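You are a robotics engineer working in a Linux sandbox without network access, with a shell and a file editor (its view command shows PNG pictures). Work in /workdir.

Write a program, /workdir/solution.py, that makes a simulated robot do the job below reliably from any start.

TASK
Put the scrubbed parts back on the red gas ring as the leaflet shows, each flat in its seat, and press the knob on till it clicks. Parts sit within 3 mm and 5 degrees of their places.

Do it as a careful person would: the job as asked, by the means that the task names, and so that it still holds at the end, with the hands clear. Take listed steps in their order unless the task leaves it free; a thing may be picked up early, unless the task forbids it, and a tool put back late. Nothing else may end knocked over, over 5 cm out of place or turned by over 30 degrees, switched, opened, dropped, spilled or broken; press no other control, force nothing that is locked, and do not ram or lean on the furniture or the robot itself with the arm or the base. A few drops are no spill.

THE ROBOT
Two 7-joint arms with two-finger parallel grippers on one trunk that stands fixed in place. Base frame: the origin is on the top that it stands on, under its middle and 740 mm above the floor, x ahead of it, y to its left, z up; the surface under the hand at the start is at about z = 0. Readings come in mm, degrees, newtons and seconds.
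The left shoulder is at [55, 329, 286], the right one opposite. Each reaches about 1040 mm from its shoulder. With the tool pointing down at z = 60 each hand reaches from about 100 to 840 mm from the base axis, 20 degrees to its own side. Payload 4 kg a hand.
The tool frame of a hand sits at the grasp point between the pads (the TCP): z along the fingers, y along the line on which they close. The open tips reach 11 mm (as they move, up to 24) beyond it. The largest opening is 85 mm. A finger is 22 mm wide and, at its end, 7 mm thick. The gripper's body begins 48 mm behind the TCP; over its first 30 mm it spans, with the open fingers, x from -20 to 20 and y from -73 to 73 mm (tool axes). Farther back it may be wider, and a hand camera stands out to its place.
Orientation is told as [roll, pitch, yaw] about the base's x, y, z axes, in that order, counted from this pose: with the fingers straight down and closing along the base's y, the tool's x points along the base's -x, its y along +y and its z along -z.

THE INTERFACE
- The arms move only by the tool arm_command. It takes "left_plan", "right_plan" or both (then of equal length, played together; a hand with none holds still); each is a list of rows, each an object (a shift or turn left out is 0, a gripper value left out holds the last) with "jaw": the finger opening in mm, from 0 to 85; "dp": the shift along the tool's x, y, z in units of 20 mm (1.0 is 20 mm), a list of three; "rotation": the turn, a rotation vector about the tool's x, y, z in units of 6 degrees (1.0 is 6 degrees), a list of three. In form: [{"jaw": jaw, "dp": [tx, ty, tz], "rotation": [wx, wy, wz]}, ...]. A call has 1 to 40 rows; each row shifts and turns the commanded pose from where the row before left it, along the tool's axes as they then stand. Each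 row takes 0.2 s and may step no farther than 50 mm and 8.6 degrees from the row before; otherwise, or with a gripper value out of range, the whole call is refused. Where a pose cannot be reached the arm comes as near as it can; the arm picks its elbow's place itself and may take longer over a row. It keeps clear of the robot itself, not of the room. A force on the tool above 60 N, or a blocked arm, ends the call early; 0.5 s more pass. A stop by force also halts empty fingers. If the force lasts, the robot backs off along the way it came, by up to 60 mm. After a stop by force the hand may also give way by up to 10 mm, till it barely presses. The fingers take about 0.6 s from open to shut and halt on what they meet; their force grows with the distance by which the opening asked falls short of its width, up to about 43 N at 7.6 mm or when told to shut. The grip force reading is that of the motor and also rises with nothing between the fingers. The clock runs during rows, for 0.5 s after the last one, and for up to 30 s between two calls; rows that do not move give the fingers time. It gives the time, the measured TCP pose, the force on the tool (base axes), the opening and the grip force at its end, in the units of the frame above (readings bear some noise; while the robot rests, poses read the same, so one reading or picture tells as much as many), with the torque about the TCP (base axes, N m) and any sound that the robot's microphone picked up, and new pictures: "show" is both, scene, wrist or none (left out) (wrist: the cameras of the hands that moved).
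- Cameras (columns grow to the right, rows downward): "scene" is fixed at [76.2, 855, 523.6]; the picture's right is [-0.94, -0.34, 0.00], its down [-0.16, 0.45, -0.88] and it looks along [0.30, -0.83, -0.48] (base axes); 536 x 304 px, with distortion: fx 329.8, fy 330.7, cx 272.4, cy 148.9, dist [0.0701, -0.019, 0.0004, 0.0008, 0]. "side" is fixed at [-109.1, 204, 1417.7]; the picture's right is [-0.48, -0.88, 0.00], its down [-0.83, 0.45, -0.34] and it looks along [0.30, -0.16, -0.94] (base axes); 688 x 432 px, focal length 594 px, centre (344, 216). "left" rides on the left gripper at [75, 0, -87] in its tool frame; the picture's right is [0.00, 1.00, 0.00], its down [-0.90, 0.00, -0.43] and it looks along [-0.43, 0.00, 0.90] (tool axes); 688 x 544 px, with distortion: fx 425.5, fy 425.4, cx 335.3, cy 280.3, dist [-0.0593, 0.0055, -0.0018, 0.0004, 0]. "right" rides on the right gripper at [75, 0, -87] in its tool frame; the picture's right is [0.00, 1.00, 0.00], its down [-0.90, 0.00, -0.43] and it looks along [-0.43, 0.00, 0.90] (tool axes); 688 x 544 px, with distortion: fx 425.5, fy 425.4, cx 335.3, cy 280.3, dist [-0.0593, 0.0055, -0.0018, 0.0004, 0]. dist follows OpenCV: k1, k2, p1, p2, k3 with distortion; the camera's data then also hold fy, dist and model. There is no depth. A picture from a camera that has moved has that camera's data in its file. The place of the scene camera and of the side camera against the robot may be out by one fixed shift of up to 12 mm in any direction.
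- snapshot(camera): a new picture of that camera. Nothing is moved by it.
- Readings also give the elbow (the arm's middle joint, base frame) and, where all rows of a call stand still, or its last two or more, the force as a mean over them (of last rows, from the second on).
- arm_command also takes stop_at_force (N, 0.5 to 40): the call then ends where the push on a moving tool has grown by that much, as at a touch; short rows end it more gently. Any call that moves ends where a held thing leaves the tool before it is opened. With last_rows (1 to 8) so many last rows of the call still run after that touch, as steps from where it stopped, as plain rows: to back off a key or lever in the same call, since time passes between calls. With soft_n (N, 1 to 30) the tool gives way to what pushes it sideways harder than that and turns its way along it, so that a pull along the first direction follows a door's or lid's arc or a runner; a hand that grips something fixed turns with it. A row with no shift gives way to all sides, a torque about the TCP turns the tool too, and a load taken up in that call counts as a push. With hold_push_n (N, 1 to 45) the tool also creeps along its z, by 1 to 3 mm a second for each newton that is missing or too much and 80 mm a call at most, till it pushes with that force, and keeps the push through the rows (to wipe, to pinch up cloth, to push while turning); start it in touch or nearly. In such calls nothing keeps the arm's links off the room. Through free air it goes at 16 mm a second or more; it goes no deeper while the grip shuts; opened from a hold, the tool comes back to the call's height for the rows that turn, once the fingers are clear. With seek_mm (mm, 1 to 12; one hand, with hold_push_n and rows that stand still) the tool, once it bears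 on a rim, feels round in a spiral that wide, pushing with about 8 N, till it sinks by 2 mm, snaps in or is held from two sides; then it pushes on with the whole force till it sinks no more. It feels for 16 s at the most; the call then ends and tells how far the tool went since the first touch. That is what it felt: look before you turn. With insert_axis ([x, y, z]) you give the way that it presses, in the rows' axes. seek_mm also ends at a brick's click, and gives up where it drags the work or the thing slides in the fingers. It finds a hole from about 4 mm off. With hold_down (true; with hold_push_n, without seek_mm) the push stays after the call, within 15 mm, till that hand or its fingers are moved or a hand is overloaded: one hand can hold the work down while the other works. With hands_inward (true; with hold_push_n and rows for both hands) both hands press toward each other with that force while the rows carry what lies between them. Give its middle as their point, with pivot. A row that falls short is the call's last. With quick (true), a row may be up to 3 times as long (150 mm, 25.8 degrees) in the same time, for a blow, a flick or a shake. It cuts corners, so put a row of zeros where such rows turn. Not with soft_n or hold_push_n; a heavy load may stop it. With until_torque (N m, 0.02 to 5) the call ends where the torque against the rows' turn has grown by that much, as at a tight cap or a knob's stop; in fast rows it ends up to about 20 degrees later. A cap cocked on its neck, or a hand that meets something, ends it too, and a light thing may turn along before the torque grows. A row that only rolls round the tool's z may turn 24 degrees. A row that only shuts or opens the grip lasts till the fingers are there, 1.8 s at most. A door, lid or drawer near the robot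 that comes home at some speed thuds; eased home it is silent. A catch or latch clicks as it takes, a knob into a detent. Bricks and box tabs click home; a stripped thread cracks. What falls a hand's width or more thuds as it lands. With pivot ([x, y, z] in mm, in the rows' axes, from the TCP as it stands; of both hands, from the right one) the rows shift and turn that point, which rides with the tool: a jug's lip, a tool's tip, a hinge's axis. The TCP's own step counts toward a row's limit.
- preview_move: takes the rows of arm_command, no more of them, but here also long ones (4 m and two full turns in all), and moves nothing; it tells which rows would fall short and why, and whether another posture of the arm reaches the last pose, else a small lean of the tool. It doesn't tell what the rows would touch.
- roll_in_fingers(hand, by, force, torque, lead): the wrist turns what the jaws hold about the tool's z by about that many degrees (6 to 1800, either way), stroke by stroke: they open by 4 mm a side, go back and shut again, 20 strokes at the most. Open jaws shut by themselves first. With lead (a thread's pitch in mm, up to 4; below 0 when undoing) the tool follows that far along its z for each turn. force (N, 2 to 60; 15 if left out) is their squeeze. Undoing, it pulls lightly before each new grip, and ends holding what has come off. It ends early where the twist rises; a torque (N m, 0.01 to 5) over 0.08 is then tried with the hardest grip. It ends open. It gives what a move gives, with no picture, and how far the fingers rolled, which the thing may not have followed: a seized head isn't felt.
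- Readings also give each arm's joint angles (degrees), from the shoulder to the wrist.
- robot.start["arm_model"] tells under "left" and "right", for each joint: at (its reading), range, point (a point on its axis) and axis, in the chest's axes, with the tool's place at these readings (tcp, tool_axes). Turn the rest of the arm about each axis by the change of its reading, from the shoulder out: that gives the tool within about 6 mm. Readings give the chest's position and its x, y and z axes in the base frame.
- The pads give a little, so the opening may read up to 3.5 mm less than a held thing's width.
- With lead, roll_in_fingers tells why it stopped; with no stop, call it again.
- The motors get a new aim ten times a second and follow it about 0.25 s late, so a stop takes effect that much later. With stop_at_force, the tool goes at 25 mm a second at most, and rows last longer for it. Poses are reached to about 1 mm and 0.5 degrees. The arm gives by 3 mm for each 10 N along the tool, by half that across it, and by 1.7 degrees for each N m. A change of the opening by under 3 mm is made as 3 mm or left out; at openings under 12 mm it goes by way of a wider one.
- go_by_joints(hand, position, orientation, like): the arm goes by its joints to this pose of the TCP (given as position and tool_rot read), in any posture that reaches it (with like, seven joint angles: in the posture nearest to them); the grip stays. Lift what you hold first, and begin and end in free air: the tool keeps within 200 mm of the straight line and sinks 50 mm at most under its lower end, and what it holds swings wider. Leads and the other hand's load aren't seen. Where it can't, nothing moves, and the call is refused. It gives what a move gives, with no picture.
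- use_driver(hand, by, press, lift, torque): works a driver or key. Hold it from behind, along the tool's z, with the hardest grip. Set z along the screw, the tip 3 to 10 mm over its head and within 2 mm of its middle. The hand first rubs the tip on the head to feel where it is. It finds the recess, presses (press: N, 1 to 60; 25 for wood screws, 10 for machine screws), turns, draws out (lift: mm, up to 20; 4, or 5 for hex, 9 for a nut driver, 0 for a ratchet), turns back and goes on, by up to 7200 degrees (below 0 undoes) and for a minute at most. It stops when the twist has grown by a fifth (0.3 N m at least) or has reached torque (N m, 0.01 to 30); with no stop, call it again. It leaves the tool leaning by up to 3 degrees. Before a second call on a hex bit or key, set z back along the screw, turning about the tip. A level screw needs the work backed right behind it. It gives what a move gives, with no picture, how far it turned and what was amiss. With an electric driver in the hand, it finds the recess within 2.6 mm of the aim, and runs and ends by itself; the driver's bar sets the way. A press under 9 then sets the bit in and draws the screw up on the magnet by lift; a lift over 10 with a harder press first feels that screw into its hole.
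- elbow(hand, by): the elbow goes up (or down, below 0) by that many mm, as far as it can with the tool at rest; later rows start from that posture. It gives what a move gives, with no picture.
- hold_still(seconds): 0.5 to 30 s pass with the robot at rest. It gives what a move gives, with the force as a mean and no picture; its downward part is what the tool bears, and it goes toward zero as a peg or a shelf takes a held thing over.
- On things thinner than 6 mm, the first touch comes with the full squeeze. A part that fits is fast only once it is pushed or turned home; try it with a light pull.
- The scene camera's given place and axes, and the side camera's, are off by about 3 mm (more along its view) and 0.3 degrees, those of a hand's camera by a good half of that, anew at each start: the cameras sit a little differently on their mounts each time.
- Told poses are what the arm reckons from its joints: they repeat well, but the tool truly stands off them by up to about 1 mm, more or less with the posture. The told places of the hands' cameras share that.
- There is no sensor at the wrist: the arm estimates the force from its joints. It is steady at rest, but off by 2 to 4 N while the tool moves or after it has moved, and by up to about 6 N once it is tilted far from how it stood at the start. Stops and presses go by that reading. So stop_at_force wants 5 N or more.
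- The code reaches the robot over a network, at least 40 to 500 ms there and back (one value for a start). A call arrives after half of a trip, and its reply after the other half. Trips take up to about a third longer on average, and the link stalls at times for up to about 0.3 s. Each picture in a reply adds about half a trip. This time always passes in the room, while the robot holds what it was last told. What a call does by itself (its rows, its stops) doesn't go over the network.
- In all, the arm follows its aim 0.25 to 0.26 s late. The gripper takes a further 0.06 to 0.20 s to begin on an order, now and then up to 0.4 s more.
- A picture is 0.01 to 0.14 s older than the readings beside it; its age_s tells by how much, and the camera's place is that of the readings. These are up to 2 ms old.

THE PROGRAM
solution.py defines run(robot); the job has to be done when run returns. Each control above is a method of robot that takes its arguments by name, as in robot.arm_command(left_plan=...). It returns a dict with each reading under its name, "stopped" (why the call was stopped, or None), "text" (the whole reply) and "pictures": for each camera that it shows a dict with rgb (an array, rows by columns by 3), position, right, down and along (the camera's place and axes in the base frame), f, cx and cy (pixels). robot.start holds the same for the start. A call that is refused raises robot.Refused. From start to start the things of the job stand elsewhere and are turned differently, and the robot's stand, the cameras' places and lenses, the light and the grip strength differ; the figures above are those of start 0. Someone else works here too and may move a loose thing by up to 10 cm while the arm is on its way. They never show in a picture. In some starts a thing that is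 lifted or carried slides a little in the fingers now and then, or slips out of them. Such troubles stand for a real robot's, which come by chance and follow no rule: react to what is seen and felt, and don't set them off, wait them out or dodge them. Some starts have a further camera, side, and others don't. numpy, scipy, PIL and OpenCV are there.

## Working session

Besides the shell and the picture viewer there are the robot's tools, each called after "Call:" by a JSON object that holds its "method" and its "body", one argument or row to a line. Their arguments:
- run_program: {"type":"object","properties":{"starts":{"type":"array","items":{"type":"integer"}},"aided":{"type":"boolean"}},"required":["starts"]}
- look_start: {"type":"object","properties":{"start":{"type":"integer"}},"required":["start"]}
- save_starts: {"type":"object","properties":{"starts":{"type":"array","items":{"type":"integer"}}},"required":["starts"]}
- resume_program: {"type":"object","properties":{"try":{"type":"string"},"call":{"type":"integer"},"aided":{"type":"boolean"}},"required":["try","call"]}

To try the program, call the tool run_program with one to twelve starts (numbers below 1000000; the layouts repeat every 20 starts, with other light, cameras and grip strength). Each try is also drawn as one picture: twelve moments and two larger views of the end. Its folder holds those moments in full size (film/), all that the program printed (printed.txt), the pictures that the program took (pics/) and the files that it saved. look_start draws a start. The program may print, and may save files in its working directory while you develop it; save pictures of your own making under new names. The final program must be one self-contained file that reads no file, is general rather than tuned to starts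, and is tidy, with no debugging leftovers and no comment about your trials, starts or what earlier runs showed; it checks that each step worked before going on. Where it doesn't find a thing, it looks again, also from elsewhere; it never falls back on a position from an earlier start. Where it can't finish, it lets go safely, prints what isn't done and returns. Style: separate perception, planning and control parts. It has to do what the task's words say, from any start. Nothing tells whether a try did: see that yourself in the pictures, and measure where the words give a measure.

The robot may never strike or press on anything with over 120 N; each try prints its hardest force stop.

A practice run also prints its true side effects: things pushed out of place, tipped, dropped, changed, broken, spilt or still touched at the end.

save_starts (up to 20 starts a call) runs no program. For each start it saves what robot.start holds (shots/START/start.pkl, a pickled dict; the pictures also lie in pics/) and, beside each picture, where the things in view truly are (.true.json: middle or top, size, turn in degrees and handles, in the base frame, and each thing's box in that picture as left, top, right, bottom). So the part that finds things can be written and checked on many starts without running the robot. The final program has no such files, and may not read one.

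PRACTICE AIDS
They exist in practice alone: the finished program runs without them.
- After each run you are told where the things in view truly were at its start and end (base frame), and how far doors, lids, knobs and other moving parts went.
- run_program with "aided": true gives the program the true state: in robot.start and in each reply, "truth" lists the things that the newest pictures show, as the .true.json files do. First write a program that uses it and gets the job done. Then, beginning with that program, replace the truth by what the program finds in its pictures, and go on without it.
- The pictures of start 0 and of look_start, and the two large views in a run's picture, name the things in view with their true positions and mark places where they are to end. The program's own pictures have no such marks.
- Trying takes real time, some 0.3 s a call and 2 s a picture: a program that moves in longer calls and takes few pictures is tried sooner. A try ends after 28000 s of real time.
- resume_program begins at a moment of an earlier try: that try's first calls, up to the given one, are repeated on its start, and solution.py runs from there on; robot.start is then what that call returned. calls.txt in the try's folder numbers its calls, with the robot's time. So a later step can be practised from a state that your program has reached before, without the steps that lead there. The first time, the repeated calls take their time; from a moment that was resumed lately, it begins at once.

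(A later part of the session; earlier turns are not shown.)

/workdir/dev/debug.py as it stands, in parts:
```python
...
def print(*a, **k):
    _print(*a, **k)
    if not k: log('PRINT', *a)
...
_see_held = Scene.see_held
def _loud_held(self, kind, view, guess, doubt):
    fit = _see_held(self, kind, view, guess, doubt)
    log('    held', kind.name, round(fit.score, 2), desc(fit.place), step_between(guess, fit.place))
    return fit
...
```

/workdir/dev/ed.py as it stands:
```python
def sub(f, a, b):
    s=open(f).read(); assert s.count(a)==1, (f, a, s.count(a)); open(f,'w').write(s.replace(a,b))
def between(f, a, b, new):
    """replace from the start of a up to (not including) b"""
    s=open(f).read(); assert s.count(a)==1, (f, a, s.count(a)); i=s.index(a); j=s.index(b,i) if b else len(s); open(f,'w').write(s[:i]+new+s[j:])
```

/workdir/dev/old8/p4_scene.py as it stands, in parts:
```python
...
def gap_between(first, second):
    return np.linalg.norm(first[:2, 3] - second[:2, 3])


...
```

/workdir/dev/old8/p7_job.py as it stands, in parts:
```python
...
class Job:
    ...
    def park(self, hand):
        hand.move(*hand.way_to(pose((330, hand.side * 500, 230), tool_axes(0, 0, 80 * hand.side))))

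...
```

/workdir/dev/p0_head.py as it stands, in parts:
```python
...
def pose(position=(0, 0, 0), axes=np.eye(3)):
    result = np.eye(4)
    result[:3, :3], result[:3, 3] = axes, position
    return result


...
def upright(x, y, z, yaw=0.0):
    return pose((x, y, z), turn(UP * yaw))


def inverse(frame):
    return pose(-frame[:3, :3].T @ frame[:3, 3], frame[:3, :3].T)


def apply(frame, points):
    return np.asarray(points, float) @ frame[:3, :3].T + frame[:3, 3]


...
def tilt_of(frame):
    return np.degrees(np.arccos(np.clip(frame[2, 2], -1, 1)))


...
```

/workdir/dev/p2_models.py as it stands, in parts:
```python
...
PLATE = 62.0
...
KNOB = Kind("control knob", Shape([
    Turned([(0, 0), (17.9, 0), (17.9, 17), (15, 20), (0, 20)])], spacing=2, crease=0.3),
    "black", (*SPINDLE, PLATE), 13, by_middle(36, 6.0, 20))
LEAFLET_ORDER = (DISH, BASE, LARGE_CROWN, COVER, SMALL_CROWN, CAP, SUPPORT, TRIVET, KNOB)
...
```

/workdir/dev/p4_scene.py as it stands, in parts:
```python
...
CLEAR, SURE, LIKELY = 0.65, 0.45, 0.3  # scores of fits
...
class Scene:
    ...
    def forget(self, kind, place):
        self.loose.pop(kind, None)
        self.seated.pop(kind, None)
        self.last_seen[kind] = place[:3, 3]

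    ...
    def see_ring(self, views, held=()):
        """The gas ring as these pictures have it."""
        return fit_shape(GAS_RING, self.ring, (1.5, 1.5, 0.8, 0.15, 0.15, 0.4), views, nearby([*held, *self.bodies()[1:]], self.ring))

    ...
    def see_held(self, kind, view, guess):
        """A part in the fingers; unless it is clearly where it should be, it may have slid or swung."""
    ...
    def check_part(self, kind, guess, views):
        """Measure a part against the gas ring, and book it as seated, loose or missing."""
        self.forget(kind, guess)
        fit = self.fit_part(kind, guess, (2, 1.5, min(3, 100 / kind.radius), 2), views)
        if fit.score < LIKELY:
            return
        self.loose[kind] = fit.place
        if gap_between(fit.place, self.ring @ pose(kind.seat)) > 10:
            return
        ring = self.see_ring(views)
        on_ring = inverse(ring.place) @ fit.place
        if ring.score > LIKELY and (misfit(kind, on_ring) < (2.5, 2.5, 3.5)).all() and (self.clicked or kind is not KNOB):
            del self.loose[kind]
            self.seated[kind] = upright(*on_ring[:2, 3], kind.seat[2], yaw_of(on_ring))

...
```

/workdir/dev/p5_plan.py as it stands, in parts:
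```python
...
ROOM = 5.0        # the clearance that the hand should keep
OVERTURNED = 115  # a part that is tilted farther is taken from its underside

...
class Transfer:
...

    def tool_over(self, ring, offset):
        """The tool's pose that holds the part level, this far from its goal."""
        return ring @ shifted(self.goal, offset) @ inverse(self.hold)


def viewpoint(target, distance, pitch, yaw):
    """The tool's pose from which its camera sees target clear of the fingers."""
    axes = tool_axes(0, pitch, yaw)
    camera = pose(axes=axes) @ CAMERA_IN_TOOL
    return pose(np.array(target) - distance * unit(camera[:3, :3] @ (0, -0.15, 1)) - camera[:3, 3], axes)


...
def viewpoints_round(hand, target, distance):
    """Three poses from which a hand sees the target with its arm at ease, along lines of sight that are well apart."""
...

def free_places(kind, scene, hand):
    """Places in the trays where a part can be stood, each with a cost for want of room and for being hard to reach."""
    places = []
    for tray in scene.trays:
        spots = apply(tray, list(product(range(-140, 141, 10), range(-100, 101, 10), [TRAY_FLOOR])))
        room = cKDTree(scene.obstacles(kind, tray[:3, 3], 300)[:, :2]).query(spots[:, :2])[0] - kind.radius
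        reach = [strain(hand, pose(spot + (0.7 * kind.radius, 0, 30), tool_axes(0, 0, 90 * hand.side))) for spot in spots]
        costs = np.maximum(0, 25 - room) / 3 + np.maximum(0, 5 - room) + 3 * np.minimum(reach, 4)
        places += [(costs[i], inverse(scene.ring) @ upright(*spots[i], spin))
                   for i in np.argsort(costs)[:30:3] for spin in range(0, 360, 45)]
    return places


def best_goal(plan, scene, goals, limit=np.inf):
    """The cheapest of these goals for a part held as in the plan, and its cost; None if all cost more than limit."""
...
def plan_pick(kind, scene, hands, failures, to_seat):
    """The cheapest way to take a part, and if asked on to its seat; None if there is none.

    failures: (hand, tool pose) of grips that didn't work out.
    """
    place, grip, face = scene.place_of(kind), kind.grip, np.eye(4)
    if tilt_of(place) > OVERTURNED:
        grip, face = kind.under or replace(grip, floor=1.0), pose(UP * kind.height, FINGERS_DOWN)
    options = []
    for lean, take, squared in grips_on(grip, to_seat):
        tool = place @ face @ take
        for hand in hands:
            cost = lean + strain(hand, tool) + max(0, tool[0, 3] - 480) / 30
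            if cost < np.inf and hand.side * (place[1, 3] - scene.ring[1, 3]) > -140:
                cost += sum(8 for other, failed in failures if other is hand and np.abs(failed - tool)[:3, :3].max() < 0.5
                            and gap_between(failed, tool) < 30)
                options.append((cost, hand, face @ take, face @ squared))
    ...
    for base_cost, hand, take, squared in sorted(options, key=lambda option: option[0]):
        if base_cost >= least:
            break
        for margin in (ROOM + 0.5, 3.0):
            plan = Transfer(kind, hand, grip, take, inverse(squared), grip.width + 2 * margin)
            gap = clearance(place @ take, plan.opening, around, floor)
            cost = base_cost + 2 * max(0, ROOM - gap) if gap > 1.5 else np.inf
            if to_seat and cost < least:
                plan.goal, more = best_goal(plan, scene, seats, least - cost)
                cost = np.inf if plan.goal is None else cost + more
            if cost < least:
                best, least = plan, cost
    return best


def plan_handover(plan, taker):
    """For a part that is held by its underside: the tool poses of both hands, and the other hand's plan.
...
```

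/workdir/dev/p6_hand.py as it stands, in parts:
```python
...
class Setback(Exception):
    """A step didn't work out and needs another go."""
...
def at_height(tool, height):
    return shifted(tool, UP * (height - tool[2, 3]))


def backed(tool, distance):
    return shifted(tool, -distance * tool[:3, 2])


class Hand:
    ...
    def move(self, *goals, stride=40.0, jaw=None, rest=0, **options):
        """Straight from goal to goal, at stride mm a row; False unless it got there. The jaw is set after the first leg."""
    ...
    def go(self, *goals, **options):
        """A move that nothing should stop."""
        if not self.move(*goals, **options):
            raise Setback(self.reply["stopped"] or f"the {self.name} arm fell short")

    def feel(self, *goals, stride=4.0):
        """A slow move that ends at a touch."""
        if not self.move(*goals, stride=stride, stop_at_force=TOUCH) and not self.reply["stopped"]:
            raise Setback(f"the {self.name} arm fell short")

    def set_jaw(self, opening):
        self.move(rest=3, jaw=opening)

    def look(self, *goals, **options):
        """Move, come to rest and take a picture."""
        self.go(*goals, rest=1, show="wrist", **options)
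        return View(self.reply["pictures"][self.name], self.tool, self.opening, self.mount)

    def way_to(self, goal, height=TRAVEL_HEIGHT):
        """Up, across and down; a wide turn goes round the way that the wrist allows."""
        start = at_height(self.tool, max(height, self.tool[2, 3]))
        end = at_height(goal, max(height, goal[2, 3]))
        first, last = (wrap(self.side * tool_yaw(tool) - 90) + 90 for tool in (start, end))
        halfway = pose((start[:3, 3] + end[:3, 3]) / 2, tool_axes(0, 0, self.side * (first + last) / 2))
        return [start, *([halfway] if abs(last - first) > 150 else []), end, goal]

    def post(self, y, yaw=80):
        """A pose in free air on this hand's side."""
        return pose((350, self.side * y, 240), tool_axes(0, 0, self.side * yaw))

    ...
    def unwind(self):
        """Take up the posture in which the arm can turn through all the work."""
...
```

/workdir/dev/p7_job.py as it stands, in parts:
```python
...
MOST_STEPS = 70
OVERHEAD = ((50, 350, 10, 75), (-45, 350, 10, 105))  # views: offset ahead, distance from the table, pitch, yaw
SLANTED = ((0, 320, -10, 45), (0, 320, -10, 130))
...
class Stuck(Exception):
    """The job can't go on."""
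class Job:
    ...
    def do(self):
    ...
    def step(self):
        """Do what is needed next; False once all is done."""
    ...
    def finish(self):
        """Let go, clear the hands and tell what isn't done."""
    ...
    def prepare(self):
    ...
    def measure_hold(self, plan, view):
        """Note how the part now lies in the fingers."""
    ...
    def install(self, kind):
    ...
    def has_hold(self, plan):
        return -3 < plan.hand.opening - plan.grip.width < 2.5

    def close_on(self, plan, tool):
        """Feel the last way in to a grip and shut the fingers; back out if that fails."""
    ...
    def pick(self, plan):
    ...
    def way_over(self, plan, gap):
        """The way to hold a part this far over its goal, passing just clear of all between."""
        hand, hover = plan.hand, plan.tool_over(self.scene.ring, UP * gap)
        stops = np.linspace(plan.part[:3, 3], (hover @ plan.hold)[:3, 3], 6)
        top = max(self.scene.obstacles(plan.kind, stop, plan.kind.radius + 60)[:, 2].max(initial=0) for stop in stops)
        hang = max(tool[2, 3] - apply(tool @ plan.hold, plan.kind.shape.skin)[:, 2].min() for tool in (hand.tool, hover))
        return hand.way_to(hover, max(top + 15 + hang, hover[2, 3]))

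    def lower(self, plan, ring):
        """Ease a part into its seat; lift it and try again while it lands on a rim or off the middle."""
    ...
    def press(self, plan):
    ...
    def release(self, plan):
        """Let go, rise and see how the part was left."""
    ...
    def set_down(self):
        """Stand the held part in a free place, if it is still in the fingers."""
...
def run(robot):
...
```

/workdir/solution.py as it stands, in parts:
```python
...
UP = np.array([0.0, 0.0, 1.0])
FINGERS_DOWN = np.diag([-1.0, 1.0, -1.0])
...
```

```bash
cd /workdir/dev; cat p6_*.py p7_*.py; cat debug.py resume.py build.sh ed.py
```

```text
# ----------------------------------------------------------------------------------------------
# Control: one arm with its gripper and camera
# ----------------------------------------------------------------------------------------------

TRAVEL_HEIGHT = 210.0
TOUCH = 7.0


class Setback(Exception):
    """A step didn't work out and needs another go."""


def rows_between(start, goal, stride, swing=8.0):
    spin, shift = turn_between(start, goal), goal[:3, 3] - start[:3, 3]
    count = max(1, int(np.ceil(max(np.linalg.norm(shift) / stride, np.linalg.norm(spin) / swing))))
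    return [{"dp": (shift / count @ start[:3, :3] @ turn(spin * i / count) / 20).tolist(),
             "rotation": (spin / count / 6).tolist()} for i in range(count)]


def at_height(tool, height):
    return shifted(tool, UP * (height - tool[2, 3]))


def backed(tool, distance):
    return shifted(tool, -distance * tool[:3, 2])


class Hand:
    def __init__(self, robot, name):
        self.robot, self.name = robot, name
        self.side = 1 if name == "left" else -1
        self.shoulder = np.array(robot.start["chest position"]) + robot.start["arm_model"][name]["point"][1]
        self.mount = np.eye(4)
        self.reply = robot.start
        self.heard = ""
        self.cramped = False  # it has fallen short of a goal

    def reading(self, what):
        return self.reply[f"{self.name}_{what}"]

    @property
    def tool(self):
        return pose(self.reading("position"), tool_axes(*self.reading("tool_rot")))

    @property
    def opening(self):
        return self.reading("opening")

    @property
    def is_wound(self):
        """The arm has drifted towards a posture in which its joints meet their stops."""
        first, second, third = self.reading("joint angles")[:3]
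        return self.cramped or second < 0 or max(abs(first), abs(third)) > 75

    def is_at(self, goal, slack):
        return np.linalg.norm(self.tool[:3, 3] - goal[:3, 3]) < slack and np.linalg.norm(turn_between(self.tool, goal)) < slack

    def move(self, *goals, stride=40.0, jaw=None, rest=0, **options):
        """Straight from goal to goal, at stride mm a row; False unless it got there. The jaw is set after the first leg."""
        legs = [rows_between(start, goal, stride) for start, goal in zip((self.tool, *goals), goals)]
        rows = [row for leg in legs for row in leg] + [{"dp": [0, 0, 0]} for _ in range(rest)]
        if jaw is not None:
            rows[len(legs[0]) if len(legs) > 1 else 0]["jaw"] = float(jaw)
        for first in range(0, len(rows), 40):
            self.reply = self.robot.arm_command(**{f"{self.name}_plan": rows[first:first + 40]}, **options)
            self.heard += str(self.reply.get("heard") or "")
            if self.reply["stopped"]:
                return False
        arrived = not goals or self.is_at(goals[-1], 7)
        self.cramped |= not arrived
        return arrived

    def go(self, *goals, **options):
        """A move that nothing should stop."""
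        if not self.move(*goals, **options):
            raise Setback(self.reply["stopped"] or f"the {self.name} arm fell short")

    def feel(self, *goals, stride=4.0):
        """A slow move that ends at a touch."""
        if not self.move(*goals, stride=stride, stop_at_force=TOUCH) and not self.reply["stopped"]:
            raise Setback(f"the {self.name} arm fell short")

    def set_jaw(self, opening):
        self.move(rest=3, jaw=opening)

    def look(self, *goals, **options):
        """Move, come to rest and take a picture."""
        self.go(*goals, rest=1, show="wrist", **options)
        return View(self.reply["pictures"][self.name], self.tool, self.opening, self.mount)

    def way_to(self, goal, height=TRAVEL_HEIGHT):
        """Up, across and down; a wide turn goes round the way that the wrist allows."""
        start = at_height(self.tool, max(height, self.tool[2, 3]))
        end = at_height(goal, max(height, goal[2, 3]))
        first, last = (wrap(self.side * tool_yaw(tool) - 90) + 90 for tool in (start, end))
        halfway = pose((start[:3, 3] + end[:3, 3]) / 2, tool_axes(0, 0, self.side * (first + last) / 2))
        return [start, *([halfway] if abs(last - first) > 150 else []), end, goal]

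    def post(self, y, yaw=80):
        """A pose in free air on this hand's side."""
        return pose((350, self.side * y, 240), tool_axes(0, 0, self.side * yaw))

    def park(self):
        if not self.move(*self.way_to(self.post(500))):
            self.unwind()
            self.move(self.post(500))

    def unwind(self):
        """Take up the posture in which the arm can turn through all the work."""
        position = self.post(380)[:3, 3]
        self.move(*self.way_to(pose(position, self.tool[:3, :3])))
        try:
            self.reply = self.robot.go_by_joints(hand=self.name, position=position.tolist(), orientation=[0, 0, 70 * self.side],
                                                 like=[-15, 12, -10, 115, 0, 55, 110])
        except self.robot.Refused as refusal:
            print(f"The {self.name} arm keeps its posture: {refusal}")
        self.cramped = False

# ----------------------------------------------------------------------------------------------
# Control: the job
# ----------------------------------------------------------------------------------------------

MOST_STEPS = 70
OVERHEAD = ((50, 350, 10, 75), (-45, 350, 10, 105))  # views: offset ahead, distance from the table, pitch, yaw
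SLANTED = ((0, 320, -10, 45), (0, 320, -10, 130))
SITES = [(x, y) for x in (240, 450) for y in (-480, -240, 0, 240, 480)]


class Stuck(Exception):
    """The job can't go on."""


class Job:
    def __init__(self, robot):
        self.hands = [Hand(robot, "right"), Hand(robot, "left")]
        self.scene = Scene()
        self.busy = None      # the hand that has the middle of the table
        self.holding = None   # the plan of the part that is in a hand
        self.handled = None   # the part that was handled last
        self.failures = []    # grips that didn't work out
        self.prepared = False
        self.checked = True   # nothing has happened that calls for a look at the seats

    def do(self):
        for _ in range(MOST_STEPS):
            try:
                if not self.step():
                    return
            except Setback as setback:
                print(f"Setback: {setback}")
        raise Stuck("there were too many setbacks")

    def step(self):
        """Do what is needed next; False once all is done."""
        scene = self.scene
        to_do = [kind for kind in LEAFLET_ORDER if kind not in scene.seated]
        in_the_way = [kind for kind in LEAFLET_ORDER[LEAFLET_ORDER.index(to_do[0]) + 1:]
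                      if kind is not KNOB and scene.is_on_ring(kind)] if to_do else []
        if not self.prepared:
            self.prepare()
        elif self.holding:
            self.set_down()
        elif self.handled in scene.missing():
            self.search(self.handled)
        elif not self.checked:
            self.inspect()
        elif not to_do:
            return False
        elif in_the_way:
            self.put_aside(in_the_way[-1])
        elif to_do[0] in scene.missing():
            self.search(to_do[0])
        else:
            self.install(to_do[0])
        return True

    def finish(self):
        """Let go, clear the hands and tell what isn't done."""
        try:
            if self.holding:
                self.set_down()
        except Setback as setback:
            print(f"Setback: {setback}")
        self.call_on(None)
        undone = [kind.name for kind in LEAFLET_ORDER if kind not in self.scene.seated]
        print("Not done: " + ", ".join(undone) if undone else "All parts are seated and the knob has clicked on.")

    def call_on(self, hand):
        """Give the middle of the table to this hand."""
        if self.busy not in (None, hand):
            self.busy.park()
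        self.busy = hand

    # Looking

    def views_of(self, hand, centre, viewpoints):
        self.call_on(hand)
        return [hand.look(*hand.way_to(viewpoint(centre + (ahead, 0, 0), distance - centre[2], pitch, hand.side * yaw)), jaw=85)
                for ahead, distance, pitch, yaw in viewpoints]

    def prepare(self):
        for hand in self.hands[::-1]:
            hand.unwind()
        self.busy = None
        self.find_ring()
        for hand in self.hands:
            self.calibrate(hand)
            self.survey(hand)
        self.prepared = True

    def find_ring(self):
        for x, y, turned in ((350, 50, 24), (400, -80, 48), (400, 180, 48)):
            views = self.views_of(self.hands[0], np.array([x, y, PLATE]), [(0, 370, 10, 0)])
            if self.scene.find_ring(views[0], (x, y), range(-turned, turned + 1, 4)):
                return
        raise Stuck("the gas ring wasn't found")

    def calibrate(self, hand):
        views = self.views_of(hand, apply(self.scene.ring, (-14, 0, PLATE)),
                              ((0, 360, 10, 0), (0, 290, -10, -15), (0, 260, 15, 30), (0, 270, -10, 55), (0, 350, 10, 100)))
        mount, ring, count = calibrate(views, self.scene.ring)
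        if count < 3:
            hand.park()
            raise Setback("the gas ring isn't where it was")
        hand.mount, self.scene.ring = mount, upright(*ring[:2, 3], 0, yaw_of(ring))

    def survey(self, hand):
        """Find the tray on this hand's side and the parts in it."""
        centre = self.scene.ring[:3, 3] + (-15, hand.side * 320, 0)
        views = self.views_of(hand, centre, OVERHEAD)
        self.scene.find_tray(views, centre)
        self.scene.find_upright(self.scene.missing(), views, centre, 210)

    def search(self, kind):
        """Look for a part where it was last seen, then all over the table; note what else has been moved."""
        scene = self.scene
        last = scene.last_seen.get(kind, scene.ring[:3, 3])[:2]
        for x, y in [last, *sorted(SITES, key=lambda site: np.linalg.norm(site - last))]:
            centre = np.array([x, y, scene.floor_at((x, y, 0))])
            views = self.views_of(self.hands[int(y > scene.ring[1, 3])], centre, ((0, 340, 10, 90), *SLANTED))
            close = [other for other, place in scene.loose.items() if np.linalg.norm(place[:2, 3] - (x, y)) < 140]
            scene.find_upright([other for other in close if not scene.see_part(other, views)], views, centre, 180)
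            scene.find_fallen(kind, views, centre, 130)
            if kind in scene.loose:
                return
        raise Stuck(f"the {kind.name} wasn't found")

    def inspect(self):
        views = self.views_of(self.busy, apply(self.scene.ring, (-25, 0, PLATE + 30)), ((0, 330, 10, 90), *SLANTED))
        if self.scene.see_ring(views).score < LIKELY:
            self.find_ring()
        else:
            self.scene.check_seats(views)
            self.checked = True

    def confirm(self, kind, view):
        """See that the part is still where it was, else look for it close by."""
        last = self.scene.loose[kind]
        if not self.scene.see_part(kind, [view]):
            self.scene.forget(kind, last)
            if tilt_of(last) < 2:
                self.scene.find_upright([kind], [view], last[:3, 3], 120)
        if kind not in self.scene.loose or gap_between(self.scene.loose[kind], last) > 4:
            raise Setback(f"the {kind.name} isn't where it was")

    def measure_hold(self, plan, view):
        """Note how the part now lies in the fingers."""
        if not self.has_hold(plan):
            raise Setback(f"the {plan.kind.name} has slipped")
        for doubt in (1, 3):
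            fit = self.scene.see_held(plan.kind, view, plan.part, doubt)
            if fit.score > SURE:
                plan.hold = inverse(plan.hand.tool) @ fit.place
                return
        raise Setback(f"the {plan.kind.name} isn't seen in the fingers")

    def sight(self, plan, *way, **options):
        """Go on, then measure the held part and the gas ring in one picture. Gives the gas ring's pose."""
        view = plan.hand.look(*way, **options)
        self.measure_hold(plan, view)
        ring = self.scene.see_ring([view], [(plan.kind.shape, plan.part)])
        if ring.score < LIKELY:
            raise Setback("the gas ring isn't where it was")
        return ring.place

    # Handling

    def install(self, kind):
        scene = self.scene
        if tilt_of(scene.loose[kind]) > OVERTURNED:
            plan = self.turn_over(kind)
        else:
            plan = plan_pick(kind, scene, self.hands, self.failures, to_seat=True)
            if plan is None:
                return self.put_aside(kind)
            self.pick(plan)
        plan.hand.heard = ""
        self.lower(plan, self.sight(plan, *self.way_over(plan, kind.entry + 25), stride=25))
        if kind is KNOB:
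            self.press(plan)
        self.release(plan)
        if kind not in scene.seated:
            raise Setback(f"the {kind.name} doesn't sit right")
        self.checked = kind is not KNOB

    def any_grip(self, kind):
        plan = plan_pick(kind, self.scene, self.hands, self.failures, to_seat=False)
        if plan is None:
            raise Stuck(f"the {kind.name} can't be gripped")
        return plan

    def put_aside(self, kind):
        self.pick(self.any_grip(kind))
        self.set_down()

    def has_hold(self, plan):
        return -3 < plan.hand.opening - plan.grip.width < 2.5

    def close_on(self, plan, tool):
        """Feel the last way in to a grip and shut the fingers; back out if that fails."""
        hand = plan.hand
        out = backed(tool, (tool[:3, 3] - hand.tool[:3, 3]) @ tool[:3, 2] - 4)
        hand.feel(out, tool)
        if hand.is_at(tool, 3):
            hand.set_jaw(0)
            if self.has_hold(plan):
                return
            hand.set_jaw(plan.opening)
        hand.move(backed(out, 20), stride=10)
        self.failures.append((hand, tool))
        raise Setback(f"the fingers got no hold of the {plan.kind.name}")

    def pick(self, plan):
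        kind, hand, scene = plan.kind, plan.hand, self.scene
        self.call_on(hand)
        self.handled, scene.loose[kind] = kind, scene.place_of(kind)
        scene.seated.pop(kind, None)
        scene.clicked &= kind is not KNOB
        tool = scene.loose[kind] @ plan.take
        top = scene.obstacles(None, tool[:3, 3], 130)[:, 2].max(initial=80)
        self.confirm(kind, hand.look(*hand.way_to(backed(tool, (tool[2, 3] - top - 50) / tool[2, 2])), jaw=plan.opening))
        self.confirm(kind, hand.look(backed(scene.loose[kind] @ plan.take, (plan.depth + 12) / abs(plan.take[2, 2])), stride=25))
        self.close_on(plan, scene.loose[kind] @ plan.take)
        scene.forget(kind, plan.part)
        self.holding, self.checked = plan, False

    def way_over(self, plan, gap):
        """The way to hold a part this far over its goal, passing just clear of all between."""
        hand, hover = plan.hand, plan.tool_over(self.scene.ring, UP * gap)
        stops = np.linspace(plan.part[:3, 3], (hover @ plan.hold)[:3, 3], 6)
        top = max(self.scene.obstacles(plan.kind, stop, plan.kind.radius + 60)[:, 2].max(initial=0) for stop in stops)
        hang = max(tool[2, 3] - apply(tool @ plan.hold, plan.kind.shape.skin)[:, 2].min() for tool in (hand.tool, hover))
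        return hand.way_to(hover, max(top + 15 + hang, hover[2, 3]))

    def lower(self, plan, ring):
        """Ease a part into its seat; lift it and try again while it lands on a rim or off the middle."""
        kind, hand = plan.kind, plan.hand
        aim = self.scene.play_of(kind.host) / 2
        for _ in range(5):
            ring = self.sight(plan, *(plan.tool_over(ring, aim + UP * (kind.entry + gap)) for gap in (9, 3)), stride=10)
            hand.feel(*(plan.tool_over(ring, aim + UP * height) for height in (kind.entry + 1.5, -1.5)), stride=2)
            ring = self.sight(plan)
            if (misfit(kind, inverse(ring) @ plan.part) < (1.7, kind.entry - 4 if kind is KNOB else 2.3, 2.5)).all():
                return
        raise Setback(f"the {kind.name} won't go into its seat")

    def press(self, plan):
        hand = plan.hand
        for force in (30, 40):
            hand.move(shifted(hand.tool, -UP * 24), stride=2, stop_at_force=force)
            self.scene.clicked = "snap" in hand.heard or "click" in hand.heard
            if self.scene.clicked:
                return
        raise Setback("the knob didn't click")

    def release(self, plan):
        """Let go, rise and see how the part was left."""
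        hand, place = plan.hand, plan.part
        self.scene.forget(plan.kind, place)
        hand.set_jaw(plan.grip.width + 4)
        self.holding = None
        clear = shifted(hand.tool, UP * (plan.depth + 8))
        hand.go(clear, stride=5)
        self.scene.check_part(plan.kind, place, [hand.look(shifted(clear, UP * 30), jaw=85)])

    def set_down(self):
        """Stand the held part in a free place, if it is still in the fingers."""
        plan, scene = self.holding, self.scene
        if plan.hand.opening < 2:
            scene.forget(plan.kind, plan.part)
            self.holding = None
            return
        plan.goal, _ = best_goal(plan, scene, free_places(plan.kind, scene))
        if plan.goal is not None:
            plan.hand.go(*self.way_over(plan, 50), stride=25)
        plan.hand.feel(shifted(plan.hand.tool, -UP * plan.part[2, 3]))
        self.release(plan)

    def turn_over(self, kind):
        """Take an overturned part by its underside and hand it to the other hand, which takes it by its top."""
        first = self.any_grip(kind)
        giver, taker = first.hand, self.hands[first.hand is self.hands[0]]
        self.pick(first)
        self.measure_hold(first, giver.look(*giver.way_to(giver.post(250, 45), 240), stride=25))
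        offer, take, second = plan_handover(first, taker)
        giver.go(offer, stride=20)
        taker.go(taker.post(300), backed(take, 110), backed(take, second.depth + 15), stride=20, jaw=second.opening)
        try:
            self.close_on(second, take)
        except Setback:
            taker.go(backed(take, 110), taker.post(500))
            giver.go(giver.post(250, 45), stride=20)
            raise
        giver.set_jaw(first.opening)
        self.holding, self.busy = second, taker
        giver.go(backed(offer, first.depth + 15), stride=5)
        giver.go(backed(offer, 110), giver.post(500))
        taker.go(taker.post(200), stride=20)
        second.goal, _ = best_goal(second, self.scene, seats_for(kind, 0))
        return second


def run(robot):
    job = Job(robot)
    try:
        job.do()
    except (Stuck, robot.Refused) as reason:
        print(f"Stopped: {reason}")
    finally:
        job.finish()

import pickle as _pickle, time as _time
np.set_printoptions(precision=2, suppress=True, linewidth=250)
_count = [0]
def log(*a):
    with open('log.txt', 'a') as f: print(*a, file=f)
_print = print
def print(*a, **k):
    _print(*a, **k)
    if not k: log('PRINT', *a)
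def log(*a):
    with open('log.txt', 'a') as f: _print(*a, file=f)
def desc(T): return f"{T[:3,3]} yaw {yaw_of(T):.2f} tilt {tilt_of(T):.2f}"
_JOB = []
_init = Job.__init__
def _keep(self, robot): _init(self, robot); _JOB.append(self)
Job.__init__ = _keep
def _truths(reply):
    t = reply.get('truth') or []; t = t['things'] if isinstance(t, dict) else t
    return {x['name']: x for x in t if 'centre' in x}
_look = Hand.look
def _saving_look(self, *a, **k):
    view = _look(self, *a, **k)
    pic = dict(self.reply['pictures'][self.name]); pic['rgb'] = cv2.imencode('.png', pic['rgb'])[1]
    _count[0] += 1
    view.number = _count[0]; job = _JOB[-1]; sc = job.scene
    state = dict(ring=sc.ring, trays=sc.trays, stands=sc.stands, loose={k.name: p for k, p in sc.loose.items()}, seated={k.name: p for k, p in sc.seated.items()},
                 last_seen={k.name: p for k, p in sc.last_seen.items()}, clicked=sc.clicked)
    _pickle.dump(dict(pic=pic, tool=self.tool, opening=self.opening, mount=self.mount, hand=self.name, time=self.reply['time'], truth=self.reply.get('truth'), state=state), open(f'v{_count[0]:03d}.pkl', 'wb'))
    t = _truths(self.reply).get(job.handled.name) if job.handled else None
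    log(f'  [view {_count[0]} {self.name} t={self.reply["time"]} cpu={_time.process_time():.0f}]', f'TRUE {job.handled.name} {t["centre"]} tilt {t.get("tilt")}' if t else '')
    return view
Hand.look = _saving_look
_move = Hand.move
def _loud(self, *goals, **options):
    want = goals[-1] if goals else self.tool
    ok = _move(self, *goals, **options)
    log(f'  [{self.name[0]} t={self.reply["time"]}', self.reading('position'), self.reading('tool_rot'), 'err', np.round(step_between(want, self.tool), 1).tolist(), 'F', self.reading('ft_force'), 'jaw', self.opening,
          'J', np.round(self.reading('joint angles')).astype(int).tolist(), (self.reply['stopped'] or '')[:150], self.reply.get('heard') or '', ']')
    return ok
Hand.move = _loud
_fit_part = Scene.fit_part
def _loud_fit(self, kind, guess, spread, views):
    fit = _fit_part(self, kind, guess, spread, views)
    if fit.score > .4 or spread[0] != 3: log('    fit', kind.name, round(fit.score, 2), round(fit.proof, 2), desc(fit.place), step_between(guess, fit.place))
    return fit
Scene.fit_part = _loud_fit
_see_held = Scene.see_held
def _loud_held(self, kind, view, guess, doubt):
    fit = _see_held(self, kind, view, guess, doubt)
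    log('    held', kind.name, round(fit.score, 2), desc(fit.place), step_between(guess, fit.place))
    return fit
Scene.see_held = _loud_held
_see_ring = Scene.see_ring
def _loud_ring(self, *a, **k):
    fit = _see_ring(self, *a, **k)
    log('    ring', round(fit.score, 2), step_between(self.ring, fit.place))
    return fit
Scene.see_ring = _loud_ring
_misfit = misfit
def misfit(kind, on_ring):
    r = _misfit(kind, on_ring)
    if r[0] < 8: log('    misfit', kind.name, r, on_ring[:3, 3] - kind.seat)
    return r
_plan_pick = plan_pick
def plan_pick(kind, scene, hands, failures, to_seat):
    t = _time.process_time(); p = _plan_pick(kind, scene, hands, failures, to_seat)
    if p is None: log('PLAN', kind.name, 'NONE', to_seat)
    else:
        tool = scene.place_of(kind) @ p.take
        log('PLAN', kind.name, p.hand.name, 'part', desc(scene.place_of(kind)), f'tool yaw {tool_yaw(tool):.0f} slant {180 - tilt_of(tool):.0f} lean {180 - tilt_of(p.take):.0f} open {p.opening}', to_seat, f'{_time.process_time() - t:.1f}s')
    return p
def _announce(name):
    f = getattr(Job, name)
    def g(self, *a, **k):
        log('==', name, *[x.name if isinstance(x, (Kind, Hand)) else x.kind.name for x in a if isinstance(x, (Kind, Hand, Transfer))])
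        return f(self, *a, **k)
    setattr(Job, name, g)
for _n in 'prepare survey search inspect install put_aside lower press release set_down turn_over'.split(): _announce(_n)
_book = Scene.book
def _loud_book(self, kind, place):
    log('  BOOK', kind.name, desc(place)); _book(self, kind, place)
Scene.book = _loud_book

import glob as _glob
def restore(robot, table):
    """dev only: rebuild the job's state from the saved views of an earlier try."""
    import pickle
    t = robot.start['time']
    first = pickle.load(open('/workdir/shots/0/start.pkl', 'rb'))
    robot.start.setdefault('arm_model', first['arm_model'])
    here = np.array(robot.start['right_position'] + robot.start['left_position']) if isinstance(robot.start['right_position'], list) else np.r_[robot.start['right_position'], robot.start['left_position']]
    best = None
    for folder in table:
        ds = [pickle.load(open(f, 'rb')) for f in sorted(_glob.glob(f'/workdir/runs/{folder}/v*.pkl'))]
        for i, d in enumerate(ds):
            e = abs(d['time'] - t) + np.abs(d['tool'][:3, 3] - np.array(robot.start[d['hand'] + '_position'])).max()
            if best is None or e < best[0]: best = (e, folder, ds, i)
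    e, folder, ds, i = best
    log('restored from', folder, 'view', i + 1, 'mismatch', e)
    job = Job(robot); kinds = {k.name: k for k in LEAFLET_ORDER}
    for h in job.hands:
        h.mount = [d['mount'] for d in ds if d['hand'] == h.name][-1]
    st = ds[i]['state']; sc = job.scene
    sc.ring, sc.trays = st['ring'], st['trays']
    sc.loose = {kinds[n]: p for n, p in st['loose'].items()}; sc.seated = {kinds[n]: p for n, p in st['seated'].items()}
    job.busy = [h for h in job.hands if h.name == ds[i]['hand']][0]
    return job
def truth_of(hand, name):
    t = hand.reply.get('truth') or []; t = t['things'] if isinstance(t, dict) else t
    return [(x['centre'], x['tilt']) for x in t if x['name'] == name]
#!/bin/sh
cd /workdir/dev; cat p[0-9]_*.py debug.py $1 > ../solution.py; python3 -m py_compile ../solution.py
def sub(f, a, b):
    s=open(f).read(); assert s.count(a)==1, (f, a, s.count(a)); open(f,'w').write(s.replace(a,b))
def between(f, a, b, new):
    """replace from the start of a up to (not including) b"""
    s=open(f).read(); assert s.count(a)==1, (f, a, s.count(a)); i=s.index(a); j=s.index(b,i) if b else len(s); open(f,'w').write(s[:i]+new+s[j:])
```

```bash
cd /workdir/dev; cp p7_job.py /tmp/p7_before.py; python3 - <<'EOF'
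from ed import *
f='p7_job.py'
between(f,'OVERHEAD = (','SITES =','''# Views: offset ahead, height of the camera, pitch, yaw
OVER_TRAY = ((50, 350, 10, 75), (-45, 350, 10, 105))
ROUND_RING = ((0, 360, 10, 0), (0, 290, -10, -15), (0, 260, 15, 30), (0, 270, -10, 55), (0, 350, 10, 100))
''')
between(f,'    def do(self):','    def step(self):','''    def do(self):
        for _ in range(MOST_STEPS):
            try:
                if not self.step():
                    return
            except Setback as setback:
                print(f"Setback: {setback}")
        raise Stuck("there were too many setbacks")

''')
between(f,'    def finish(self):','    def prepare(self):','''    def finish(self):
        """Let go, clear the hands and tell what isn't done."""
        undone = [kind.name for kind in LEAFLET_ORDER if kind not in self.scene.seated]
        print("Not done: " + ", ".join(undone) if undone else "All parts are seated and the knob has clicked on.")
        for _ in range(4):
            try:
                if self.holding:
                    self.set_down()
            except Setback as setback:
                print(f"Setback: {setback}")
        self.busy.park()

    def call_on(self, hand):
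        """Give the middle of the table to this hand, with its arm fit to work there."""
        if self.busy is not hand:
            self.busy.park()
        self.busy = hand
        if hand.is_wound:
            hand.unwind()

    # Looking

    def view_from(self, hand, tool):
        self.call_on(hand)
        hand.move(*hand.way_to(tool), jaw=85)
        return hand.look()

    def views_of(self, hand, centre, viewpoints):
        return [self.view_from(hand, viewpoint(centre + (ahead, 0, 0), height - centre[2], pitch, hand.side * yaw))
                for ahead, height, pitch, yaw in viewpoints]

    def views_round(self, hand, centre):
        return [self.view_from(hand, tool) for tool in viewpoints_round(hand, centre, 330 - centre[2])]

''')
sub(f,'''        self.busy = None      # the hand that has the middle of the table
        self.holding = None   # the plan of the part that is in a hand
        self.handled = None   # the part that was handled last
        self.failures = []    # grips that didn't work out
        self.prepared = False
        self.checked = True   # nothing has happened that calls for a look at the seats
''','''        self.busy = self.hands[0]  # the hand that has the middle of the table
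        self.holding = None        # the plan of the part that is in a hand
        self.handled = None        # the part that was handled last
        self.failures = []         # grips that didn't work out
        self.prepared = False
        self.checked = True        # nothing has happened that calls for a look at the seats
''')
sub(f,'''            hand.unwind()
        self.busy = None
''','''            hand.unwind()
''')
sub(f,'''apply(self.scene.ring, (-14, 0, PLATE)),
                              ((0, 360, 10, 0), (0, 290, -10, -15), (0, 260, 15, 30), (0, 270, -10, 55), (0, 350, 10, 100)))''','''apply(self.scene.ring, (-14, 0, PLATE)), ROUND_RING)''')
sub(f,'centre, OVERHEAD)','centre, OVER_TRAY)')
sub(f,'''self.views_of(self.hands[int(y > scene.ring[1, 3])], centre, ((0, 340, 10, 90), *SLANTED))''','''self.views_round(self.hands[int(y > scene.ring[1, 3])], centre)''')
sub(f,'''self.views_of(self.busy, apply(self.scene.ring, (-25, 0, PLATE + 30)), ((0, 330, 10, 90), *SLANTED))''','''self.views_round(self.busy, apply(self.scene.ring, (-25, 0, PLATE + 30)))''')
between(f,'    def measure_hold(self','    # Handling','''    def measure_hold(self, plan, view):
        """Note how the part now lies in the fingers; False if it isn't seen there."""
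        fit = self.scene.see_held(plan.kind, view, plan.part)
        if fit.score > LIKELY:
            plan.hold = inverse(plan.hand.tool) @ fit.place
        return fit.score > LIKELY

    def sight(self, plan, *way, **options):
        """Go on, then measure the held part and the gas ring in one picture. Gives the gas ring's pose."""
        view = plan.hand.look(*way, **options)
        if not (self.has_hold(plan) and self.measure_hold(plan, view)):
            raise Setback(f"the {plan.kind.name} isn't in the fingers as it should be")
        if best_goal(plan, self.scene, [(0, plan.goal)], AWKWARD)[0] is None:
            raise Setback(f"the {plan.kind.name} can't be seated as it is held")
        ring = self.scene.see_ring([view], [(plan.kind.shape, plan.part)])
        if ring.score < LIKELY:
            raise Setback("the gas ring isn't where it was")
        return ring.place

''')
between(f,'    def install(self','    def has_hold','''    def install(self, kind):
        scene = self.scene
        plan = plan_pick(kind, scene, self.hands, self.failures, to_seat=True)
        if plan is None:
            return self.put_aside(kind)
        self.pick(plan)
        plan.hand.heard = ""
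        self.lower(plan, self.sight(plan, *self.way_over(plan, kind.entry + 30), stride=25))
        if kind is KNOB:
            self.press(plan)
        self.release(plan)
        if kind not in scene.seated:
            raise Setback(f"the {kind.name} doesn't sit right")
        self.checked = kind is not KNOB

    def put_aside(self, kind):
        """Take a part in any way and stand it upright in a free place."""
        plan = plan_pick(kind, self.scene, self.hands, self.failures, to_seat=False)
        if plan is None:
            raise Stuck(f"the {kind.name} can't be gripped")
        self.pick(plan)
        if plan.by_underside:
            self.hand_over(plan)
        self.set_down()

''')
sub(f,'''        self.close_on(plan, scene.loose[kind] @ plan.take)
        scene.forget(kind, plan.part)
        self.holding, self.checked = plan, False
''','''        place = scene.loose[kind]
        scene.forget(kind, place)
        self.checked = False
        self.close_on(plan, place @ plan.take)
        self.holding = plan
''')
sub(f,'max(top + 15 + hang, hover[2, 3])','max(top + 28 + hang, hover[2, 3])')
between(f,'    def set_down(self','def run(robot)','''    def set_down(self):
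        """Stand the held part in a free place, if it is still in the fingers."""
        plan, hand = self.holding, self.holding.hand
        if hand.opening < 2:
            self.scene.forget(plan.kind, plan.part)
            self.holding = None
            return
        self.call_on(hand)
        for _ in range(2):
            goal, _ = best_goal(plan, self.scene, free_places(plan, self.scene))
            if goal is not None:
                plan.goal = goal
                self.measure_hold(plan, hand.look(*self.way_over(plan, 40), stride=25))
        hand.feel(at_height(hand.tool, 0))
        self.release(plan)

    def hand_over(self, first):
        """Give a part that is held by its underside to the other hand, which takes it by its top."""
        giver, taker = first.hand, self.hands[first.hand is self.hands[0]]
        if not self.measure_hold(first, giver.look(*giver.way_to(giver.post(250, 45), 240), stride=25)):
            raise Setback(f"the {first.kind.name} isn't in the fingers as it should be")
        if taker.is_wound:
            taker.unwind()
        offer, take, second = plan_handover(first, taker)
        try:
            giver.go(offer, stride=20)
            taker.go(taker.post(300), backed(take, 110), backed(take, second.depth + 15), stride=20, jaw=second.opening)
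            self.close_on(second, take)
        except Setback:
            taker.move(backed(taker.tool, 60), taker.post(500))
            giver.move(giver.post(250, 45), stride=20)
            raise
        giver.set_jaw(first.opening)
        self.holding, self.busy = second, taker
        giver.move(backed(offer, first.depth + 15), stride=5)
        giver.move(backed(offer, 110), giver.post(500))
        taker.go(taker.post(200), stride=20)


''')
f='p5_plan.py'
sub(f,'''OVERTURNED = 115''','''AWKWARD = 12.0    # the cost at which a goal is given up
OVERTURNED = 115''')
sub(f,'''    def tool_over(self''','''    @property
    def by_underside(self):
        return tilt_of(self.take) < 90

    def tool_over(self''')
sub(f,'''def free_places(kind, scene, hand):
    """Places in the trays where a part can be stood, each with a cost for want of room and for being hard to reach."""
    places = []
''','''def underside(kind):
    return pose(UP * kind.height, FINGERS_DOWN)


def free_places(plan, scene):
    """Places in the trays where a held part can be stood, each with a cost for want of room and for being hard to reach."""
    kind, hand, places = plan.kind, plan.hand, []
    face = underside(kind) if plan.by_underside else np.eye(4)
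''')
sub(f,'''upright(*spots[i], spin))''','''upright(*spots[i], spin) @ face)''')
sub(f,'''        grip, face = kind.under or replace(grip, floor=1.0), pose(UP * kind.height, FINGERS_DOWN)
''','''        if to_seat:
            return None
        grip, face = kind.under or replace(grip, floor=1.0), underside(kind)
''')
sub(f,'best_goal(plan, scene, seats, least - cost)','best_goal(plan, scene, seats, min(least - cost, AWKWARD - 2))')
f='p4_scene.py'
sub(f,'''        if fit.score < LIKELY:
            return
        self.loose[kind] = fit.place
        if gap_between(fit.place, self.ring @ pose(kind.seat)) > 10:
            return
''','''        if fit.score > SURE:
            self.loose[kind] = fit.place
        if fit.score < LIKELY or gap_between(fit.place, self.ring @ pose(kind.seat)) > 10:
            return
''')
sub(f,'''            del self.loose[kind]
''','''            self.loose.pop(kind, None)
''')
f='debug.py'
sub(f,'''def _loud_held(self, kind, view, guess, doubt):
    fit = _see_held(self, kind, view, guess, doubt)''','''def _loud_held(self, kind, view, guess):
    fit = _see_held(self, kind, view, guess)''')
sub(f,'turn_over','hand_over')
EOF
./build.sh; cat t10.py lib.py t16.py
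```

```text
from lib import *
import sys
for s in map(int, sys.argv[1:]):
    sc=truescene(s); out=[]
    if BASE in sc.loose: sc.stands=[sc.loose[BASE]]
    for k in LEAFLET_ORDER:
        if k not in sc.loose: out.append('?'); continue
        t=time.time(); p=plan_pick(k,sc,HANDS,[],True); t=time.time()-t
        if p is None: out.append(k.name+' NONE')
        else:
            g=inverse(p.hold); st=sc.loose[k]@p.take
            c1=clearance(st,p.opening,np.vstack([sc.obstacles(k,st[:3,3],200)]),0); c2=clearance(sc.ring@p.goal@g,k.grip.width+5,sc.obstacles(k,sc.ring[:3,3],300),0)
            out.append(f'{p.hand.name[0]}{tool_yaw(st):.0f}/{180-tilt_of(p.take):.0f}/{yaw_of(p.goal):.0f} c{c1:.1f},{c2:.0f} {t:.1f}s')
        del sc.loose[k]; sc.seated[k]=upright(*k.seat)
    print(s,' | '.join(out),flush=True)
import pickle, glob, json, time, os
for _f in sorted(glob.glob('/workdir/dev/p[0-9]_*.py')): exec(compile(open(_f).read(), _f, 'exec'))
from mont import mont
np.set_printoptions(precision=2, suppress=True, linewidth=200)
def oldview(f, opening=85, mount=np.eye(4)):
    d = pickle.load(open(f, 'rb')); v = View(d['pic'], pose(d['p'], d['R']), opening, mount); v.raw = d['pic']['rgb']; return v
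def draw(v, bodies, others=(), zoom=2, pad=25, full=False, size=None):
    im = np.clip(v.rgb / np.percentile(v.rgb, 99), 0, 1) ** .7 * 255
    im = cv2.resize(im[:, :, ::-1].astype(np.uint8), None, fx=zoom, fy=zoom, interpolation=cv2.INTER_CUBIC); allp = []
    for b in bodies:
        P, T, W = v.edges_of(*b, [*others, *(o for o in bodies if o is not b)])
        if not len(P): continue
        uv = v.project(P); off, cl = v.edges_across(uv, v.normals(P, T), 4); q = (cl * np.exp(-.5 * (off / .9) ** 2)).max(1); allp.append(uv)
        for (x, y), k in zip((uv + .5) * zoom - .5, q): cv2.circle(im, (int(x * 16), int(y * 16)), 16, (0, 255, 0) if k > .4 else (0, 0, 255), -1, cv2.LINE_AA, 4)
    if allp and not full:
        a = np.concatenate(allp); lo = np.maximum(a.min(0) - pad, 0).astype(int) * zoom; hi = (a.max(0) + pad).astype(int) * zoom; im = im[lo[1]:hi[1], lo[0]:hi[0]]
    if size: k = size / max(im.shape[:2]); im = cv2.resize(im, None, fx=k, fy=k, interpolation=cv2.INTER_AREA if k < 1 else cv2.INTER_CUBIC)
    return np.ascontiguousarray(im[::-1, ::-1])
def desc(T): return f"{T[:3,3]} yaw {yaw_of(T):.2f} tilt {tilt_of(T):.2f}"
def loadview(f, mount=None):
    d = pickle.load(open(f, 'rb')); pic = dict(d['pic']); pic['rgb'] = cv2.imdecode(pic['rgb'], 1)
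    v = View(pic, d['tool'], d['opening'], d['mount'] if mount is None else mount); v.d = d; v.raw = pic['rgb']; return v
def truths(v):
    t = v.d['truth']; t = t['things'] if isinstance(t, dict) else t
    T = {x['name']: upright(*x['centre'][:2], x['foot_top_z'][0], x['yaw'] + 90) for x in t if 'size' in x and 'yaw' in x}
    if 'gas ring' in T: T['gas ring'] = T['gas ring'] @ upright(14, 0, 0)
    return T
def log(*a): print(*a)
class FakeHand:
    def __init__(s,n): s.name=n; s.side=1 if n=='left' else -1; s.shoulder=np.array([60,330*s.side,286.])
HANDS=[FakeHand('right'),FakeHand('left')]
KINDS={k.name:k for k in LEAFLET_ORDER}
def truescene(s):
    T={}
    for f in glob.glob(f'/workdir/shots/{s}/pics/*.true.json'):
        for t in json.load(open(f))['things']:
            if 'size' in t: T[t['name']]=upright(*t['centre'][:2],t['foot_top_z'][0],t['yaw']+90)
    sc=Scene(); sc.ring=T['gas ring']@upright(14,0,0); sc.trays=[T[n] for n in T if 'tray' in n]; sc.loose={k:T[k.name] for k in LEAFLET_ORDER if k.name in T}
    return sc
from lib import *
def scene_of(v):
    st=v.d['state']; sc=Scene(); sc.ring=st['ring']; sc.trays=st['trays']; sc.stands=st.get('stands',[])
    sc.loose={KINDS[n]:p for n,p in st['loose'].items()}; sc.seated={KINDS[n]:p for n,p in st['seated'].items()}
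    return sc
if __name__=='__main__':
    vs=[loadview(f'../runs/008_start4/v{n:03d}.pkl') for n in (49,50)]
    sc=scene_of(vs[0]); t=time.time()
    f0=Scene.fit_part
    def loud(s,k,g,sp,v):
        f=f0(s,k,g,sp,v); print('  ',k.name,round(f.score,2),round(f.proof,2),desc(g),'->',desc(f.place)); return f
    Scene.fit_part=loud
    sc.find_fallen(COVER,vs,np.array([378,24,62.]),130); print(time.time()-t,desc(sc.loose[COVER]))
    t=time.time(); p=plan_pick(COVER,sc,HANDS,[],True); print(time.time()-t,p.hand.name,desc(sc.loose[COVER]@p.take),tool_yaw(sc.loose[COVER]@p.take),p.opening)
```

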